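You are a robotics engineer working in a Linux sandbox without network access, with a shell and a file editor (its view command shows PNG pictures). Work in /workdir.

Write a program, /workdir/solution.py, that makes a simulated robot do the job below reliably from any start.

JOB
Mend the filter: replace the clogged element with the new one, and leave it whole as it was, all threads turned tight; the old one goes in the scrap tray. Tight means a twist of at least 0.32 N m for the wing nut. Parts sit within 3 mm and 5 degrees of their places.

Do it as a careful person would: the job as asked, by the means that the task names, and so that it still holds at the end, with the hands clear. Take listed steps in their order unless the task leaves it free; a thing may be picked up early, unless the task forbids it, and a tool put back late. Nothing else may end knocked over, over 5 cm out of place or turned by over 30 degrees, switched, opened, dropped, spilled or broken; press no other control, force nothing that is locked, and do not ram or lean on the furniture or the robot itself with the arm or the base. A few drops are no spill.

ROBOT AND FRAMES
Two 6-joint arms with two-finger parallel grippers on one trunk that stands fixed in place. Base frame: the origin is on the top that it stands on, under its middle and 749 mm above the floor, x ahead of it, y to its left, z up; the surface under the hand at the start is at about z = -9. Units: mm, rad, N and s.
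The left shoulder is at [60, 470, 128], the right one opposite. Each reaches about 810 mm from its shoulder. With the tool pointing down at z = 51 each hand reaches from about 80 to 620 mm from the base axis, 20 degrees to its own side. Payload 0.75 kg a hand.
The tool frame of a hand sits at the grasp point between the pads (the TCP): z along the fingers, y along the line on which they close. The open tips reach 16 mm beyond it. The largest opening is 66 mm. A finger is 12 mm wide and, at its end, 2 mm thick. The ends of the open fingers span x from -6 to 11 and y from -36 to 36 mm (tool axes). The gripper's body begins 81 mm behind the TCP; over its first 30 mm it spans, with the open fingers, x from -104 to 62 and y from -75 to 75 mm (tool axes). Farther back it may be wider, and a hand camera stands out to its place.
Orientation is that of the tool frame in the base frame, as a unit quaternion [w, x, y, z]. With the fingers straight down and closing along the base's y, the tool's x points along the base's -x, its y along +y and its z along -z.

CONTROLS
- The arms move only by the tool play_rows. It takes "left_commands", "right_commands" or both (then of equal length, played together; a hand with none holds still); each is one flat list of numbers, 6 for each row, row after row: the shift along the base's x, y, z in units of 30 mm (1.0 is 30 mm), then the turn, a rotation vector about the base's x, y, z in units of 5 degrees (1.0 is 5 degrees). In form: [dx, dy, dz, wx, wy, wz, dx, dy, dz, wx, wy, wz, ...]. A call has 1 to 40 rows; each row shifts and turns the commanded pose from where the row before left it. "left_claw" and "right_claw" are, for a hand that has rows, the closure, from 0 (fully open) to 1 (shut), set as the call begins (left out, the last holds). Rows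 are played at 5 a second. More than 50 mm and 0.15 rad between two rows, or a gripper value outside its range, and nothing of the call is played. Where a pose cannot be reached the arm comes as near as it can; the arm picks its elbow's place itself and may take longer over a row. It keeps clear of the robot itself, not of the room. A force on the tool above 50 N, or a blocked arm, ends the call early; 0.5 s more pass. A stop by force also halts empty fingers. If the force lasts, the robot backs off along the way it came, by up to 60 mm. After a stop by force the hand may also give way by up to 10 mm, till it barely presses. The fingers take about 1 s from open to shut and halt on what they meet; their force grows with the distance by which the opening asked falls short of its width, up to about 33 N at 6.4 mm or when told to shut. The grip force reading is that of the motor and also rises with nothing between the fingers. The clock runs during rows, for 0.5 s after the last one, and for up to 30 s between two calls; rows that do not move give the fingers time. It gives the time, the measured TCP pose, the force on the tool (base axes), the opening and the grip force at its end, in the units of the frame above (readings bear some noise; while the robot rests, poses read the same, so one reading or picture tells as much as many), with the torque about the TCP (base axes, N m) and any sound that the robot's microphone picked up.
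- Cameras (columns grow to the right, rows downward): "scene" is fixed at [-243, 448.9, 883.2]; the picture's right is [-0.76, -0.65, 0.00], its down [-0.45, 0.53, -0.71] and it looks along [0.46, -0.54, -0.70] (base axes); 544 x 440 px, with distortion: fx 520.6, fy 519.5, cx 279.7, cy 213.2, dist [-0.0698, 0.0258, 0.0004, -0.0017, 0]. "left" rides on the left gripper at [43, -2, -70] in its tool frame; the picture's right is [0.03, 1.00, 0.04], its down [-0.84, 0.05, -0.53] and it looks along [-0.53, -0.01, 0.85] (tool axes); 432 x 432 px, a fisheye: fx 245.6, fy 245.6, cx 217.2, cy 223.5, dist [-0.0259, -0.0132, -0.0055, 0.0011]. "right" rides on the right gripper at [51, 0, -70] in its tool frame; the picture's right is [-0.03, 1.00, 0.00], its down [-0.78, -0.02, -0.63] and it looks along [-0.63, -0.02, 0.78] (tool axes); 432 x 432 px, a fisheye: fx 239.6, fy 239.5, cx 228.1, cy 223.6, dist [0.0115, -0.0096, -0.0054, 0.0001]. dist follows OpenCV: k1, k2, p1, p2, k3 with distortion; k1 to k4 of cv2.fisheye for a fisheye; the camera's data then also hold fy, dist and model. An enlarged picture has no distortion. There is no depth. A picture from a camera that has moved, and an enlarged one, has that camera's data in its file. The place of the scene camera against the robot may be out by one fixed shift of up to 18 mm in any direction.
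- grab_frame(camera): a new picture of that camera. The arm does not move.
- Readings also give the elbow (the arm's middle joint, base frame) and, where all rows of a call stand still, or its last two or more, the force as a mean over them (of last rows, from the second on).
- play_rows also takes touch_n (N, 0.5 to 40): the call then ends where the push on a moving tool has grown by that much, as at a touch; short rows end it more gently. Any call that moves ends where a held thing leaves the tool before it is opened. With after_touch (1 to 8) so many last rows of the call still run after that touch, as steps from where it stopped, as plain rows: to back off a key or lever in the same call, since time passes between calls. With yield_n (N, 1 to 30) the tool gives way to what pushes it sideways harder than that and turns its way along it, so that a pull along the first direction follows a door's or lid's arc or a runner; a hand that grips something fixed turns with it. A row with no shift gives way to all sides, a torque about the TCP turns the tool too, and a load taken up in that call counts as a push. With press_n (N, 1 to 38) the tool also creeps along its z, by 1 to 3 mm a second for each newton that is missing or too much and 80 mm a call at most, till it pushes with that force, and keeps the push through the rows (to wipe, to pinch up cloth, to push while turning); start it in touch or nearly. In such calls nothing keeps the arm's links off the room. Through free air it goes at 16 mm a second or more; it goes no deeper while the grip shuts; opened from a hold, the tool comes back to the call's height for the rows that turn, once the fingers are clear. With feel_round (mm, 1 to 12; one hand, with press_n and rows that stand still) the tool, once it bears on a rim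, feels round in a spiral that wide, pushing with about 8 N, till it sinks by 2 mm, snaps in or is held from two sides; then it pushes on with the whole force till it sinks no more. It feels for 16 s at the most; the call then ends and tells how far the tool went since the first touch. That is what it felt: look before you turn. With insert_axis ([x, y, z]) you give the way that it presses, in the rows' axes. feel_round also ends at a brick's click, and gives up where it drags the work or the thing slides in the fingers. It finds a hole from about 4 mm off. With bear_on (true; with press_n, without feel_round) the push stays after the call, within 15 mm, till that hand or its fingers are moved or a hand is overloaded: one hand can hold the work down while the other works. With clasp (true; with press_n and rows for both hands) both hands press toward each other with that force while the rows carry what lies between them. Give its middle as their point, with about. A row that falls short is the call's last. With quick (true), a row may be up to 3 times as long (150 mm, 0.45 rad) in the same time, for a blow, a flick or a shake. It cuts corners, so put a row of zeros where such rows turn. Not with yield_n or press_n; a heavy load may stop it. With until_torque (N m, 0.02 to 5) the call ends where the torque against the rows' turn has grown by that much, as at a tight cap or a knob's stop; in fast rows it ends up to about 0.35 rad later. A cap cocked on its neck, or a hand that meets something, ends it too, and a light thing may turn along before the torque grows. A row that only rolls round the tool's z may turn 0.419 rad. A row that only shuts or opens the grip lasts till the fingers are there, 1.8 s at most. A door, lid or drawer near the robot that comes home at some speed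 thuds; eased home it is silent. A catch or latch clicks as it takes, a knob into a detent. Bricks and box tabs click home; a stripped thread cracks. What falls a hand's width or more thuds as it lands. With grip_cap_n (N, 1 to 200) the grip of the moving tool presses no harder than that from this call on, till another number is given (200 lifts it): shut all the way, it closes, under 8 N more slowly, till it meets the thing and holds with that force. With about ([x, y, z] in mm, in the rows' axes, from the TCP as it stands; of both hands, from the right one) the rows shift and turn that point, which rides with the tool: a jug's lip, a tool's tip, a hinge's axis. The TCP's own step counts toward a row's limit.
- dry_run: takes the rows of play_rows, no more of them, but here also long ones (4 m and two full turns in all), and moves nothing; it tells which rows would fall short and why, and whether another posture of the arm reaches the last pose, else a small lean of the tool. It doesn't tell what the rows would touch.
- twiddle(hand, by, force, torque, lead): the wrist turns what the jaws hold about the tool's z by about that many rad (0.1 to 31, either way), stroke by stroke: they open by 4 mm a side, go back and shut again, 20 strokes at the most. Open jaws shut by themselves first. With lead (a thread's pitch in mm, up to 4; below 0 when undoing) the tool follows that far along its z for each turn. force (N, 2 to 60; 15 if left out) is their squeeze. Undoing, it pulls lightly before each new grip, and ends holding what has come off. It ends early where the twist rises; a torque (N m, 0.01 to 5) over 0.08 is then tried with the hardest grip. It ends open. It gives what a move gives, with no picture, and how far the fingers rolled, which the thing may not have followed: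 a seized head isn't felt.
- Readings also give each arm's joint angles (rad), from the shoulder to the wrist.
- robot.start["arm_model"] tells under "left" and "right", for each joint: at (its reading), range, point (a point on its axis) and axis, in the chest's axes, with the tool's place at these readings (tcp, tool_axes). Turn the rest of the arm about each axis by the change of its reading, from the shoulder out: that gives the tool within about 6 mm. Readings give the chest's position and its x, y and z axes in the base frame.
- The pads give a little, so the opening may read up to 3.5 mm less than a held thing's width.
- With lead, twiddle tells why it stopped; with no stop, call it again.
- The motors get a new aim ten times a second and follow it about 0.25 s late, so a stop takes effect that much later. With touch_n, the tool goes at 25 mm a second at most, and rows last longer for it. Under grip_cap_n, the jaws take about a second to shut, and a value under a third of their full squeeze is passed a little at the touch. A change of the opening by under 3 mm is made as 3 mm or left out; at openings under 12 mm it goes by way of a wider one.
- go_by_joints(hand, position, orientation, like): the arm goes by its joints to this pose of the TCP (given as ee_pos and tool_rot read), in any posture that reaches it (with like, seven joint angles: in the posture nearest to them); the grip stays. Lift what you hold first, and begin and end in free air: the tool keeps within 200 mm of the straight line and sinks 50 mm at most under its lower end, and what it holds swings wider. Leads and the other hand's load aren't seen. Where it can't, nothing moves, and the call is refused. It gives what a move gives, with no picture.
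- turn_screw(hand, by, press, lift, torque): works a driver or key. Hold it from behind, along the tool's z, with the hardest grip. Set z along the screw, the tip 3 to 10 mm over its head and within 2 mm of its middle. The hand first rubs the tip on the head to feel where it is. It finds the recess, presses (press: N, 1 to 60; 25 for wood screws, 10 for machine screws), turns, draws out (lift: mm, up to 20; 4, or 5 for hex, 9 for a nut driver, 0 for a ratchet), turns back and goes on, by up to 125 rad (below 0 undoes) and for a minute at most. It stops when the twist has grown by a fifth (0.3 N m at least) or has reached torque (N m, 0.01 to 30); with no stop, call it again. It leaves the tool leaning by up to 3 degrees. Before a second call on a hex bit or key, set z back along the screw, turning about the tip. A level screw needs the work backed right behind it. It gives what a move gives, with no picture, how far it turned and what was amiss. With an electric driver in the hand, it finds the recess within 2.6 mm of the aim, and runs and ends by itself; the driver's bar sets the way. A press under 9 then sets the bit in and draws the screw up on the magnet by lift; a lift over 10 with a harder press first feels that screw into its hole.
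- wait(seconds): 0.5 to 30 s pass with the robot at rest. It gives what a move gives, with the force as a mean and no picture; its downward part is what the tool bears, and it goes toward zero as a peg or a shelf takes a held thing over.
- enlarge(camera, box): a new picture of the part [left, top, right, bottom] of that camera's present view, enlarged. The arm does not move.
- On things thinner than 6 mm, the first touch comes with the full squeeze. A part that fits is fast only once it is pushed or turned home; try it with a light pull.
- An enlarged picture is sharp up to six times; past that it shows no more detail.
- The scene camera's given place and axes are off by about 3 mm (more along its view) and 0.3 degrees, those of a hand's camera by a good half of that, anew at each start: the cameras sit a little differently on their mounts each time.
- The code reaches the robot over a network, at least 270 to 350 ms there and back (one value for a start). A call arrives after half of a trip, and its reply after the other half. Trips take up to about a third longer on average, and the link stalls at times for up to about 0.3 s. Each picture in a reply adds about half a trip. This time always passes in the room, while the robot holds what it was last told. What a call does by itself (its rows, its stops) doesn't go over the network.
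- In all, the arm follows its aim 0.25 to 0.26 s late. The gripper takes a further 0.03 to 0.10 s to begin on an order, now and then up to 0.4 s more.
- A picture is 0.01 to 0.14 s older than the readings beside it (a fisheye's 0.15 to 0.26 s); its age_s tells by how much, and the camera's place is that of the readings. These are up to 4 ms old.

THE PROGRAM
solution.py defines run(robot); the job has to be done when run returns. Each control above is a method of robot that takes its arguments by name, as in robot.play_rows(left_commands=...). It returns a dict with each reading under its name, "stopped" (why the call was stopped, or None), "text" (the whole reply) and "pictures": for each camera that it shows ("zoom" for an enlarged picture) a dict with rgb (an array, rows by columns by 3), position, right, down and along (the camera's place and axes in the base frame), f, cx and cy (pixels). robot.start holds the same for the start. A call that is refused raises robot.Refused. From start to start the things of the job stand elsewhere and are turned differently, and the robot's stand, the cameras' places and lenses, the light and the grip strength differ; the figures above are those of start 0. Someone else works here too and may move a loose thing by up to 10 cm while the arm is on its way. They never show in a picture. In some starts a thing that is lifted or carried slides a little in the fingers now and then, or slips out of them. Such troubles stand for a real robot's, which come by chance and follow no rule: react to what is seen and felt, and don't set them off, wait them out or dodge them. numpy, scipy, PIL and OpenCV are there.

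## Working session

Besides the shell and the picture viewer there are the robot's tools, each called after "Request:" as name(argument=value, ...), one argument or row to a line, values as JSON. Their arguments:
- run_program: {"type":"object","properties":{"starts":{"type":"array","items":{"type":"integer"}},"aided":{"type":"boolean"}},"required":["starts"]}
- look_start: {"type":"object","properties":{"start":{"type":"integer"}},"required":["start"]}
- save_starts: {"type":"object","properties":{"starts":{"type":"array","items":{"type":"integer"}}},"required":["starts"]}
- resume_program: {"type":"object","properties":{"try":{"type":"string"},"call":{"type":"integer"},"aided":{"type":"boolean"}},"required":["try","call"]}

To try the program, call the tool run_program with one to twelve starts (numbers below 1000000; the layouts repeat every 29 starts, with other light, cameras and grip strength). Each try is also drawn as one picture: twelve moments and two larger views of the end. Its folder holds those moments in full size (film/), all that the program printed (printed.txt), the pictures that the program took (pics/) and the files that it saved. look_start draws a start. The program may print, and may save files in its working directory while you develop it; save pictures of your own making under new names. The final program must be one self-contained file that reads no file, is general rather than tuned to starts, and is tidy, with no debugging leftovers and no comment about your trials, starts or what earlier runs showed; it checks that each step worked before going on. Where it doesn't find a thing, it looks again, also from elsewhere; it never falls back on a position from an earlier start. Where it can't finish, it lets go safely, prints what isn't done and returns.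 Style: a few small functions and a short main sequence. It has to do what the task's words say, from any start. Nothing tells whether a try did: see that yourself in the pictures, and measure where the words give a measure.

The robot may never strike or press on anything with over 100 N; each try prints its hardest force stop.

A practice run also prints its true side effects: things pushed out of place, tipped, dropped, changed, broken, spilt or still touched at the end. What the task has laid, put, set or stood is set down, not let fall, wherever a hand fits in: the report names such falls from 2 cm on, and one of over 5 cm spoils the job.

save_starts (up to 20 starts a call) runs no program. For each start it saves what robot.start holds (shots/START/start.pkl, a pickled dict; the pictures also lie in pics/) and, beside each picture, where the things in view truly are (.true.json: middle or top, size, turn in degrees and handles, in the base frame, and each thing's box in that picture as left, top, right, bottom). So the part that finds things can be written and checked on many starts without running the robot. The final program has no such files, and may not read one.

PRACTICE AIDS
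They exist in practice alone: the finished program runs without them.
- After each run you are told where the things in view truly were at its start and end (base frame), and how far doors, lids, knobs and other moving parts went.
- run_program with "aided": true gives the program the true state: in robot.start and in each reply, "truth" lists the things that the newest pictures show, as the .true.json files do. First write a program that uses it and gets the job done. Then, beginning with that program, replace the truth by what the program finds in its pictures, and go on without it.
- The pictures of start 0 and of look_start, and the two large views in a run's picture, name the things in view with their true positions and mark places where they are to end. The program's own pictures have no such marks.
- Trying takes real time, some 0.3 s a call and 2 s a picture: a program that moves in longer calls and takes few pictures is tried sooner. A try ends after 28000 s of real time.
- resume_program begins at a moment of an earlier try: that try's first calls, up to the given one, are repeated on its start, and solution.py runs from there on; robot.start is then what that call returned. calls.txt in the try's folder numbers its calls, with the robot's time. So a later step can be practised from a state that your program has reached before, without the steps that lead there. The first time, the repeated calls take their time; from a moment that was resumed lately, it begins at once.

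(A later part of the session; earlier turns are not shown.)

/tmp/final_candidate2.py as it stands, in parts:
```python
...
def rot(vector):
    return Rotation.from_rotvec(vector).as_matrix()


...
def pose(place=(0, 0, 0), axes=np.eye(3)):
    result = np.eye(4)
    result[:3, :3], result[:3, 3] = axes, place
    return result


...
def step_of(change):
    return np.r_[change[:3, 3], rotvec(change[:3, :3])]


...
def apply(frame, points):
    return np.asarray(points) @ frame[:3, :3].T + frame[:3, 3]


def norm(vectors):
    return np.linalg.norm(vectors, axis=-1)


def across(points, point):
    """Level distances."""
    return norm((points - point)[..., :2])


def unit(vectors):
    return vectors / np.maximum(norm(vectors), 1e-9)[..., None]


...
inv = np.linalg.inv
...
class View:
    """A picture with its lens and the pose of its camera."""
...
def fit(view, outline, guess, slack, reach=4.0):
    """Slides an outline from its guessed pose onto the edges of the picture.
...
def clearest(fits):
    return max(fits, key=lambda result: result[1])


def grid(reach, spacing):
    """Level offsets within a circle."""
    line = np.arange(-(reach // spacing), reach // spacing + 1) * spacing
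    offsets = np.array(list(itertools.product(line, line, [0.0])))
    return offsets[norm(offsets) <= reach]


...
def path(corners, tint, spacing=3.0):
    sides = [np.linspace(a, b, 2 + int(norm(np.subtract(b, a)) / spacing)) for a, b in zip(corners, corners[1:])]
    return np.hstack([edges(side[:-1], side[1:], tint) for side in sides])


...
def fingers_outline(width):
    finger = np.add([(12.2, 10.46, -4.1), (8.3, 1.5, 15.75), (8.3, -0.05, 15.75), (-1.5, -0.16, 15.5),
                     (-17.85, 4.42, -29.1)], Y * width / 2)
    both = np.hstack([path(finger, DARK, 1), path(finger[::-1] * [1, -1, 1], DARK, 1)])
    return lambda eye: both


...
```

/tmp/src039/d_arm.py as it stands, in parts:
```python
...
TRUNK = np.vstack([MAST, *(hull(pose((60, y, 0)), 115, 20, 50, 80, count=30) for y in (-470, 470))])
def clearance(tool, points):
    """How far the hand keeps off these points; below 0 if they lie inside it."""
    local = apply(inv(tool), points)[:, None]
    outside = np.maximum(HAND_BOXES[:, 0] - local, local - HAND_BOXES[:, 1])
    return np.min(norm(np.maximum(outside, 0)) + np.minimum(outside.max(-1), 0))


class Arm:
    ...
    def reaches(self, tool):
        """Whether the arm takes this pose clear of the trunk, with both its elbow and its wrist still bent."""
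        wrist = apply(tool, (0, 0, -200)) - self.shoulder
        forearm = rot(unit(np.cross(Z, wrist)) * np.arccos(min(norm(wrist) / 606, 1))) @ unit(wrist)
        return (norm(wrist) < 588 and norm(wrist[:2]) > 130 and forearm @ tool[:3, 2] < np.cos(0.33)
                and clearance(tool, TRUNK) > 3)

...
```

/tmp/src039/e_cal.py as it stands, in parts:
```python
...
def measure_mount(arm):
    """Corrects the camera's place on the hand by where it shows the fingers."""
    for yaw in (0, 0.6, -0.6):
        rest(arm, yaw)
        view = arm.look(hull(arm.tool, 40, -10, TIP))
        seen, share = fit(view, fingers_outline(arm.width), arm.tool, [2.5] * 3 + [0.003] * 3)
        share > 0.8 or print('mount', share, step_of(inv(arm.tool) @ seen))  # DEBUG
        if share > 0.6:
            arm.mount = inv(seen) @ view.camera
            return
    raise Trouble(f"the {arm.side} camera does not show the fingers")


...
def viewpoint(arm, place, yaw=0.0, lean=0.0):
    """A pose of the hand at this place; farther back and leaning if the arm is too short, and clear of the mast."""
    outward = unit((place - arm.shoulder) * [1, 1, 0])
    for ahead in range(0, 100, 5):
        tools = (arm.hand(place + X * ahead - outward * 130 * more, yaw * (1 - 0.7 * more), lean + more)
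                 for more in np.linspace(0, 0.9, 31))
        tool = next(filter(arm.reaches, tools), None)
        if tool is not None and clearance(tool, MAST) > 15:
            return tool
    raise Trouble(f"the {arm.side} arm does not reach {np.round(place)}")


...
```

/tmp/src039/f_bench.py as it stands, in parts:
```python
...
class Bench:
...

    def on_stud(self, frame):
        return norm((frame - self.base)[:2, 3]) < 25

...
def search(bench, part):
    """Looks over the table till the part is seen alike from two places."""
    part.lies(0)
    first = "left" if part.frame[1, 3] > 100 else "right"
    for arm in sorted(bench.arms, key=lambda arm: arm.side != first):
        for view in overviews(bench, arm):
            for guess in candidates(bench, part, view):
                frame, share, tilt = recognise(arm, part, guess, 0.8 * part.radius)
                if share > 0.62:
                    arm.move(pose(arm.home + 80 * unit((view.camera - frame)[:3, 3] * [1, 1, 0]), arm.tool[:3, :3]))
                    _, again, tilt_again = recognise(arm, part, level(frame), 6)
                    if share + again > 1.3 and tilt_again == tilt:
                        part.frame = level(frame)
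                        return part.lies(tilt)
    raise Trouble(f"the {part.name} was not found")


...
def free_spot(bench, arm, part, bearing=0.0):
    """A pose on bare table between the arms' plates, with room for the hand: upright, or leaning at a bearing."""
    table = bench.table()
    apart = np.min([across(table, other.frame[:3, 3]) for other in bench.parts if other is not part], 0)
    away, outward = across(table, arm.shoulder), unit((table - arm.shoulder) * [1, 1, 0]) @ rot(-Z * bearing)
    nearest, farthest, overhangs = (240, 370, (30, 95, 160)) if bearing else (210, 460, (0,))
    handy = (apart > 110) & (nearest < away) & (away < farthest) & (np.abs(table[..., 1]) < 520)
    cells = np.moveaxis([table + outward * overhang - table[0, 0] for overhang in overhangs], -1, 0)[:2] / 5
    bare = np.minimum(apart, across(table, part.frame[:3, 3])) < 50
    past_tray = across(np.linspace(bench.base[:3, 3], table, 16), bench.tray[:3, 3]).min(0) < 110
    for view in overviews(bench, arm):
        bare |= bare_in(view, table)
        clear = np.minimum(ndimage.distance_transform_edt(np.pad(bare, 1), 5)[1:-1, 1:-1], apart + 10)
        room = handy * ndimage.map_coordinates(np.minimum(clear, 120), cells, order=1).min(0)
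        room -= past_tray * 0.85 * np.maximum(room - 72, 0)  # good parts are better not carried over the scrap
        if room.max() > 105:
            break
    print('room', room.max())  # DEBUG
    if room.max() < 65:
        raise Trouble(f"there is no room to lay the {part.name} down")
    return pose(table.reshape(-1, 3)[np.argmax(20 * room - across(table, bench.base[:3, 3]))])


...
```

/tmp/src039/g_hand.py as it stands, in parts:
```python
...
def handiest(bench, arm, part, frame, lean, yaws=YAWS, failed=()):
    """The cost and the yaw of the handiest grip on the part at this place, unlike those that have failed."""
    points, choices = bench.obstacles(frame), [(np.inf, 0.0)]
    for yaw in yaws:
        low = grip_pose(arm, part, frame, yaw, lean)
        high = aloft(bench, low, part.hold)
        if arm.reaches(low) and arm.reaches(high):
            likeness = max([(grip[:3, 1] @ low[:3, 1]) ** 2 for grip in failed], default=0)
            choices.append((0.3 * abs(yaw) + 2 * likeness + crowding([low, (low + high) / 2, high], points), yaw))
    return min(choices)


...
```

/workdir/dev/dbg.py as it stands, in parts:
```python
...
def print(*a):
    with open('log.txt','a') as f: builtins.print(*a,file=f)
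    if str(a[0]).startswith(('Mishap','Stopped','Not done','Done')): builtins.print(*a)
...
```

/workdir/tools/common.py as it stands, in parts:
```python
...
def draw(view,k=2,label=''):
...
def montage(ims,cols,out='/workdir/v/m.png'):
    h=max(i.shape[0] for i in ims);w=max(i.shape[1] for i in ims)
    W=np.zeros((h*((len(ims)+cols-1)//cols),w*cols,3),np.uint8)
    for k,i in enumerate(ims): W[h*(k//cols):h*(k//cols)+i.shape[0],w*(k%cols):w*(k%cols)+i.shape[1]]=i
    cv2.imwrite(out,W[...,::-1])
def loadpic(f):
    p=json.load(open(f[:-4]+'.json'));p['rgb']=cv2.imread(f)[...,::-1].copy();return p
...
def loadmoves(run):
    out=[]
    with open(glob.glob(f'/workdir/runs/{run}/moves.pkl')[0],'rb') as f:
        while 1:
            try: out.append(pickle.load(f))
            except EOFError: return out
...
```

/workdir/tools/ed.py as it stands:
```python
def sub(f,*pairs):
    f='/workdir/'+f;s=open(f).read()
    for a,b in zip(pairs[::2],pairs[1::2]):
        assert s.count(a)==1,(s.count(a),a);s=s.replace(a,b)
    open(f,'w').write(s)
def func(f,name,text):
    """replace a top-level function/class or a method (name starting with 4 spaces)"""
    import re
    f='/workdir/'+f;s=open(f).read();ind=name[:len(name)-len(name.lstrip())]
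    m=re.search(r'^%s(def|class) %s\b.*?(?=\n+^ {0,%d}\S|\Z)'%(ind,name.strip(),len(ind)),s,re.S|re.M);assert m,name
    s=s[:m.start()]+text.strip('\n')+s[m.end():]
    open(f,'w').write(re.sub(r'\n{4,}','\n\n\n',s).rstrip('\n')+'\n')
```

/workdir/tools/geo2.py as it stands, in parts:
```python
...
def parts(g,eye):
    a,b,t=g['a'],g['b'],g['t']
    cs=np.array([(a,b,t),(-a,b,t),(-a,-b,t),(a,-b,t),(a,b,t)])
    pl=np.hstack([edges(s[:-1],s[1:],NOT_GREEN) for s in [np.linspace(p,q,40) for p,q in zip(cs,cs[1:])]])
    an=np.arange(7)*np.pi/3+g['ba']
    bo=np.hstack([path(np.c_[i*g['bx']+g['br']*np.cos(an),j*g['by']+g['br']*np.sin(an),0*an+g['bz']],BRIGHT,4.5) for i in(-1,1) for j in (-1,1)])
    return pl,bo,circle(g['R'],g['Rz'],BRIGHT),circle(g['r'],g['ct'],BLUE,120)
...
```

```bash
cd /workdir; sed -n '1,/^plan old/p' runs/040_start128/log.txt | cut -c1-150 | sed 's/  */ /g; s/tilt \[[^]]*\]//' | head -90; echo; grep -B4 -A5 "does not get" runs/040_start127/log.txt | cut -c1-150 | sed 's/  */ /g; s/tilt \[[^]]*\]//'
```

```text
mount 0.6617578060655709 [ 1.7 -0.8 -2.8 0. -0. 0. ]
cal [ 269.6 -135.4 -3.1] 61.18 2.06 6 6
cal [ 268.9 -133.5 -1.2] 61.04 2.02 6 6
tray [273. 140.] [171. 130.]
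 see0 new element 0.97 d [3.2 0. 1.1] seat [ 34.2 -191.5 -36.8]  hand [-58.7 -5.4 331.4]
 ways ['0.97', '0.25']
 see1 new element 0.96 d [-2.1 -1.8 -1. ] seat [ 32.2 -193.3 -37.8]  hand [-135.1 -12.2 333.2]
 ways ['0.96', '0.31']
room 120.0
plan wing nut right lean 0.00 cost 0.00 [ 268.9 -133.5 138.3] [ 95. -180. -1.2]
plan wing nut right lean 0.00 cost 0.00 [ 268.9 -133.5 138.3] [ 268.9 -133.5 138.3]
 see2 wing nut 0.90 d [ 4.6 -3.1 2.1] seat [ 4.6 -3.1 2.1]  hand [-5.8 -2.3 50.6]
Mishap: the fingers did not close on the wing nut
 see3 wing nut 0.94 d [-0.1 0.7 2. ] seat [-0.1 0.7 2. ]  hand [-0.7 1. 73.1]
room 120.0
plan wing nut right lean 0.00 cost 0.00 [ 268.8 -132.8 140.3] [ 95. -160. -1.2]
plan wing nut right lean 0.00 cost 0.00 [ 268.8 -132.8 140.3] [ 268.9 -133.5 138.3]
 see4 wing nut 0.91 d [ 4.9 -3.6 0.1] seat [ 4.8 -2.9 2.1]  hand [-6.1 -2.4 53.4]
 off t219 [-6.9 2.3 22. ] q7 -1.58 lag -0.006 Fz 10.4 T -0.22 w 19.1
 see5 wing nut 0.88 d [0.8 0.2 0.2] seat [ 5.6 -2.7 2.4]  hand [-8.4 2.5 21.9]
 off t240 [-9.5 2.8 21.5] q7 -1.57 lag -0.012 Fz 11.3 T -0.24 w 18.8
 see6 wing nut 0.84 d [-0.1 0. 0.6] seat [ 5.5 -2.7 3. ]  hand [-10.1 2.4 20.8]
 off t262 [-8.8 2.6 21. ] q7 -1.57 lag -0.016 Fz 8.7 T -0.2 w 18.8
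 see7 wing nut 0.80 d [-0.1 0.2 0.8] seat [ 5.4 -2.5 3.8]  hand [-7.9 1.2 19.9]
 off t284 [-8.1 2.1 20.3] q7 -1.58 lag -0.008 Fz 12.6 T -0.24 w 18.8
 see8 wing nut 0.73 d [-0.1 -0.5 0.8] seat [ 5.3 -2.9 4.6]  hand [-8.8 2.8 18.7]
 off t307 [-8.4 2.9 19.4] q7 -1.57 lag -0.013 Fz 6.9 T -0.2 w 18.8
 see9 wing nut 0.70 d [-0.1 0.2 0.7] seat [ 5.2 -2.7 5.3]  hand [-9. 2.6 18.4]
 off t326 [-7.6 2.3 18.7] q7 -1.58 lag -0.007 Fz 12.3 T -0.18 w 18.8
 see10 wing nut 0.72 d [0.1 0.3 0.9] seat [ 5.3 -2.4 6.1]  hand [-8.7 1.4 17.5]
 off t349 [-7.5 2. 18.3] q7 -1.58 lag -0.008 Fz -0.7 T -0.1 w 18.6
 see11 wing nut 0.70 d [-0.5 -0.6 0.1] seat [ 4.9 -2.9 6.3]  hand [-9. 1.7 17.8]
 off t369 [-7.8 2.6 17.4] q7 -1.59 lag -0.008 Fz 1.5 T -0.11 w 18.6
 see12 wing nut 0.70 d [ 0.4 0. -0.2] seat [ 5.3 -2.9 6.1]  hand [-9.3 2.2 17.6]
 off t390 [-8.5 2.9 18.2] q7 -1.59 lag -0.004 Fz 0.0 T -0.08 w 18.8
 see13 wing nut 0.70 d [-0.3 0. 0.5] seat [ 5. -2.9 6.6]  hand [-9.9 1.4 17.7]
 off t412 [-7.2 3.1 19.4] q7 -1.58 lag -0.008 Fz -0.9 T -0.14 w 18.6
 see14 wing nut 0.81 d [-1.7 -1.8 -0.3] seat [-1.8 -2.1 22. ]  hand [ 1. 2.4 17.5]
 see15 wing nut 0.81 d [ 0. -0. 0.] seat [-174.1 -25.3 -70. ]  hand [ 1. 2.4 17.5]
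 lower 21.5/3/0 15.5/3/0 10.6/3/0 5.8/1/0 3.4/1/0 1.4/3/0 0.5/10/0
 see16 wing nut 0.94 d [-0.4 -0.8 -6.4] seat [-174.2 -26. -145.3]  hand [ 1.8 2.3 61.3]
room 120.0
plan cover right lean 0.00 cost 0.00 [ 268.9 -133.5 125.1] [ 290. -465. -1.2]
 see17 cover 0.72 d [0.7 1.1 0. ] seat [0.7 1.1 0. ]  hand [ 2.5 0.4 88.4]
 see18 cover 0.71 d [ 1.2 1. -0.8] seat [ 1.9 2.1 -0.8]  hand [ 2.2 0.5 41.7]
 lower 14.8/10/0 9.5/3/1 7.0/3/1 4.3/3/1 1.6/3/1 -1.1/3/1
 shut t499 [ 0.6 -1. -0.3] q7 0.02 lag 0.000 Fz -0.5 T 0.01 w 60.6
 see19 cover 0.36 d [-7.8 2.2 -2. ] seat [ 12.8 -328.8 -58.1]  hand [10.5 2.3 19.8]
 lower 22.1/20/1 19.3/20/3 16.2/22/4 13.5/25/5 11.0/24/6 9.1/24/7 7.7/25/8
 see20 cover 0.94 d [-4.5 2.8 16.6] seat [ 26.9 -328.9 -101.7]  hand [ 7.8 3.3 28.6]
room 115.10864433221339
plan sight ring right lean 0.00 cost 0.00 [ 268.9 -133.5 97.7] [ 395. -515. -1.2]
 see21 sight ring 0.35 d [ 0.2 1.3 -5.2] seat [ 0.2 1.3 -5.2]  hand [ 2.6 -0.3 97.7]
Mishap: the sight ring is not where it was expected
 see22 sight ring 0.33 d [ 0.2 0.7 -3.4] seat [ 0.2 0.7 -3.4]  hand [ -0.8 0.3 118.7]
 see23 sight ring 0.84 d [-1.5 -0.7 -1.1] seat [ 44.5 -187.2 -100. ]  hand [-71.1 -5.7 330.7]
 ways ['0.84', '0.39']
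 see24 sight ring 0.75 d [6.1 2.5 0.6] seat [ 50.6 -184.7 -99.5]  hand [-156.6 -14.6 333.8]
 ways ['0.75', '0.42']
tray [272. 140.] [170. 129.]
plan old element right lean 0.64 cost 0.70 [ 268.9 -133.5 36.7] [271.8 140.1 2.8]

 see24 sight ring 0.99 d [ 0.2 -0. 0.5] seat [ 165. -396.9 -89.8]  hand [ 3.1 -1.5 55.1]
tray [245. 152.] [165. 120.]
plan old element left lean 0.40 cost 0.40 [ 201.9 -118.3 35.7] [245. 152.5 6.2]
 see25 old element 0.89 d [-0.4 -1. -0.6] seat [-0.4 -1. -0.6]  hand [ 41.2 -1.4 108.5]
Mishap: the left hand does not get at the old element
 see26 old element 0.87 d [0. 0.4 0.1] seat [0. 0.4 0.1]  hand [ -0.1 0.4 163.7]
tray [245. 152.] [165. 120.]
plan old element left lean 0.40 cost 0.40 [ 202. -117.8 35.8] [245. 152.5 6.2]
 see27 old element 0.89 d [-0.5 -1.3 -0.8] seat [-0.5 -0.9 -0.7]  hand [ 44.6 -0.7 112.9]
 see28 old element 0.85 d [ 0. -0.4 0. ] seat [-0.4 -1.3 -0.7]  hand [27.9 -0.3 72.9]
```

```bash
cd /workdir/tools && cat > mount.py <<'E'
from common import *
def cases():
    done=set()
    for f in sorted(glob.glob('/workdir/runs/*/moves.pkl'),reverse=True):
        run=f.split('/')[-2];s=run.split('_')[1]
        if s in done or not os.path.exists(f'/workdir/runs/{run}/pics/004_zoom.png') or not os.path.exists(f'/workdir/runs/{run}/pics/007_zoom.png'): continue
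        done.add(s);M=loadmoves(run)
        for m,n in zip(M[:2],('004','007')):
            yield run,m['side'],View(loadpic(f'/workdir/runs/{run}/pics/{n}_zoom.png')),m['tool'],m['w']
if __name__=='__main__':
    R=[];ims=[]
    for run,side,v,tool,w in cases():
        seen,sh=fit(v,fingers_outline(w),tool,[2.5]*3+[.003]*3);im=draw(v,1,'%s %.2f'%(run,sh))
        s2,sh2=clearest(fit(v,fingers_outline(w),tool@pose(o),[2.5]*3+[.003]*3,1.5) for o in grid(3,1.5))
        R.append((sh,sh2,run,side[0],step_of(inv(tool)@seen)[:3].round(1),step_of(inv(tool)@s2)[:3].round(1),im))
    R.sort(key=lambda r:r[0]);print(len(R))
    for k,r in enumerate(R):
        if k<8 or norm(r[4]-r[5])>.4: print('%.2f %.2f'%r[:2],*r[2:6])
    print(np.std([r[5] for r in R],0),np.mean([r[5] for r in R],0),np.percentile([r[1] for r in R],[0,5,50]))
    montage([r[6] for r in R[:3]],3)
E
python3 mount.py
```

```text
32
0.00 0.00 017_start2 r [-0.  0.  0.] [-3. -0.  0.]
0.00 0.00 017_start16 r [0. 0. 0.] [-3. -0.  0.]
0.66 0.94 040_start128 r [ 1.9 -0.1 -2.8] [-2.4  2.2  6. ]
0.93 0.93 040_start128 l [ 0.2 -1.1 -2.6] [ 0.2 -1.1 -2.6]
0.93 0.93 038_start28 r [ 1.1  1.  -2.1] [ 1.1  1.  -2.1]
0.94 0.94 033_start66 r [-2.2 -0.   2.4] [-2.2 -0.   2.4]
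0.95 0.95 027_start9 r [-0.9  0.1  0.2] [-0.9  0.1  0.2]
0.95 0.95 017_start16 l [-0.3 -0.1 -0.5] [-0.3 -0.1 -0.5]
[1.56 1.04 2.21] [-0.45  0.41  0.67] [0.   0.51 0.97]
```

View /workdir/v/m.png

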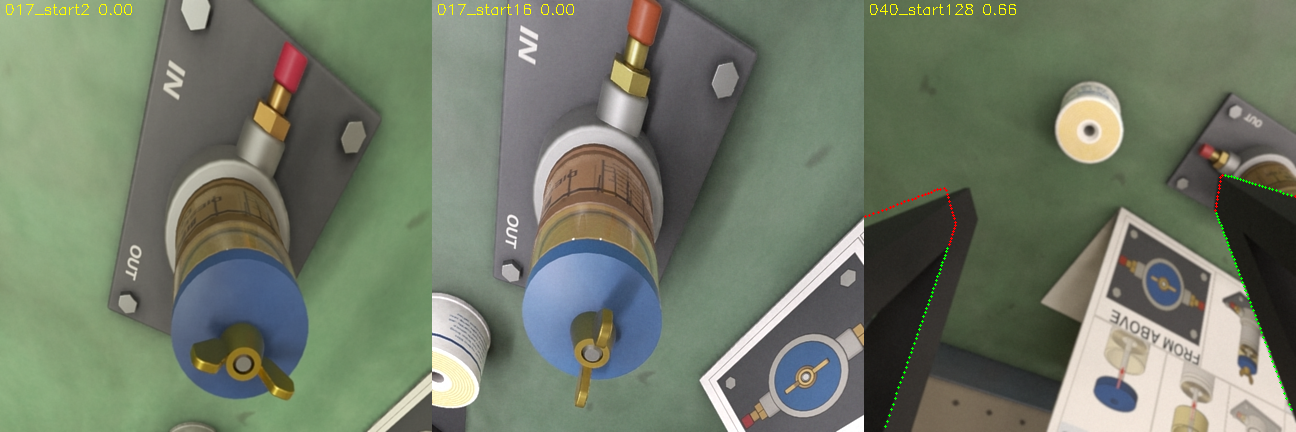

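```bash
cd /workdir && cat > /tmp/p.py <<'E'
import sys;sys.path.insert(0,'/workdir/tools')
from ed import *
sub('src/e_cal.py',
'''        seen, share = fit(view, fingers_outline(arm.width), arm.tool, [2.5] * 3 + [0.003] * 3)
''','''        seen, share = clearest(fit(view, fingers_outline(arm.width), arm.tool @ pose(offset), [2.5] * 3 + [0.003] * 3)
                               for offset in itertools.product((0, -4, 4), repeat=3))
''',"        if share > 0.6:\n            arm.mount","        if share > 0.8:\n            arm.mount",
"share > 0.8 or print('mount', share,","print('mount', round(share, 2),",
"tool = next(filter(arm.reaches, tools), None)","tool = next((tool for tool in tools if arm.spare_reach(tool) > 0), None)")
func('src/d_arm.py','    reaches','''
    def spare_reach(self, tool):
        """By about how much the arm takes this pose clear of the trunk, with its elbow and its wrist still bent."""
        wrist = apply(tool, (0, 0, -200)) - self.shoulder
        forearm = rot(unit(np.cross(Z, wrist)) * np.arccos(min(norm(wrist) / 606, 1))) @ unit(wrist)
        bend = np.arccos(np.clip(forearm @ tool[:3, 2], -1, 1))
        return min(588 - norm(wrist), norm(wrist[:2]) - 130, 200 * (bend - 0.33), clearance(tool, TRUNK) - 3)
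''')
sub('src/g_hand.py',
"        if arm.reaches(low) and arm.reaches(high):\n","        if (spare := min(arm.spare_reach(low), arm.spare_reach(high))) > 0:\n            strain = 0.3 * abs(yaw) + max(0, 7 - spare) / 15\n",
"choices.append((0.3 * abs(yaw) + 2 * likeness","choices.append((strain + 2 * likeness")
sub('src/f_bench.py',
'''                if share > 0.62:
''','''                if share > 0.62 and bench.apart(frame[:3, 3], part) > 35:
''',
'''    apart = np.min([across(table, other.frame[:3, 3]) for other in bench.parts if other is not part], 0)
''','''    apart = bench.apart(table, part)
''',
'''    def on_stud(self, frame):''','''    def apart(self, points, part):
        """How far these points lie from the nearest of the other parts."""
        return np.min([across(points, other.frame[:3, 3]) for other in self.parts if other is not part], 0)

    def on_stud(self, frame):''')
E
python3 /tmp/p.py; grep -n "reaches" src/*.py tools/{dry,mc}.py; sh mk.sh; sed -n '/^def free_hands/,/^def persist/p' src/i_main.py
python3 - <<'E'
import glob,re,numpy as np
Z=[];
for f in sorted(glob.glob('/workdir/runs/0{21,33,35,37,38,40}*/log.txt'.replace('{21,33,35,37,38,40}','[234]'))):
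    L=open(f).read().split('\n')
    i=next((i for i,l in enumerate(L) if l.startswith('plan cover')),None)
    if i is None: continue
    j=next((j for j in range(i,len(L)) if ' shut ' in L[j]),None)
    if j and ' cover ' in L[j+1] and 'hand' in L[j+1]: Z.append(np.array(re.search(r'hand \[(.*?)\]',L[j+1]).group(1).split(),float))
Z=np.array(Z);print(len(Z),np.sort(Z[:,2]),np.sort(Z[:,1])[[0,1,-2,-1]])
E
```

```text
def free_hands(bench):
    """Lets go of a part that is on the stud, sets any other down on the table, and raises the hands."""
    for arm in bench.arms:
        part = arm.part
        if part and holds(arm, part):
            arm.rise(0)
            frame = arm.tool @ part.held
            if not (bench.on_stud(frame) and frame[2, 3] < bench.stud_top - 4):
                lean = np.arccos(min(1, -arm.tool[2, 2]))
                place(bench, arm, part, free_spot(bench, arm, part), lean)
        let_go(arm)
        arm.move(aloft(bench, arm.tool), 15, free=False)


def persist(bench, part, step):
53 [16.9 17.  17.1 17.2 17.2 17.3 17.3 17.4 17.4 17.4 17.4 17.5 17.5 17.5
 17.6 17.6 17.6 17.6 17.6 17.8 17.8 17.8 17.9 17.9 17.9 17.9 17.9 17.9
 18.  18.  18.1 18.1 18.1 18.2 18.2 18.2 18.3 18.3 18.6 18.6 18.6 18.6
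 18.7 18.8 18.9 18.9 18.9 18.9 19.1 19.8 19.8 20.4 23.6] [-0.1 -0.1  0.1  2.3]
```

```bash
cd /workdir; ls; ls src tools; wc -l src/*
```

```text
dev
fin.sh
mk.sh
pics
runs
shots
solution.py
src
start0
tools
v
src:
a_geom.py
b_view.py
c_shapes.py
d_arm.py
e_cal.py
f_bench.py
g_hand.py
h_nut.py
i_main.py

tools:
bare.py
bias.py
cal1.py
cand.py
common.py
cov2.py
ctl1.py
ctl2.py
dry.py
ed.py
fing1.py
fing2.py
fitkin.py
fr.py
fr2.py
geo0.py
geo1.py
geo2.py
green.py
kin2.py
mc.py
mont.py
mount.py
mv.py
new2.py
nut0.py
nut1.py
nut2.py
old2.py
order.py
out1.py
prof.py
rec.py
rematch.py
room.py
seen.py
sfm.py
side1.py
side2.py
side3.py
slides.py
spot.py
spot3.py
sum.py
t_spot.py
vp.py
   94 src/a_geom.py
  111 src/b_view.py
  178 src/c_shapes.py
  213 src/d_arm.py
  117 src/e_cal.py
  194 src/f_bench.py
  181 src/g_hand.py
   88 src/h_nut.py
  133 src/i_main.py
 1309 total
```

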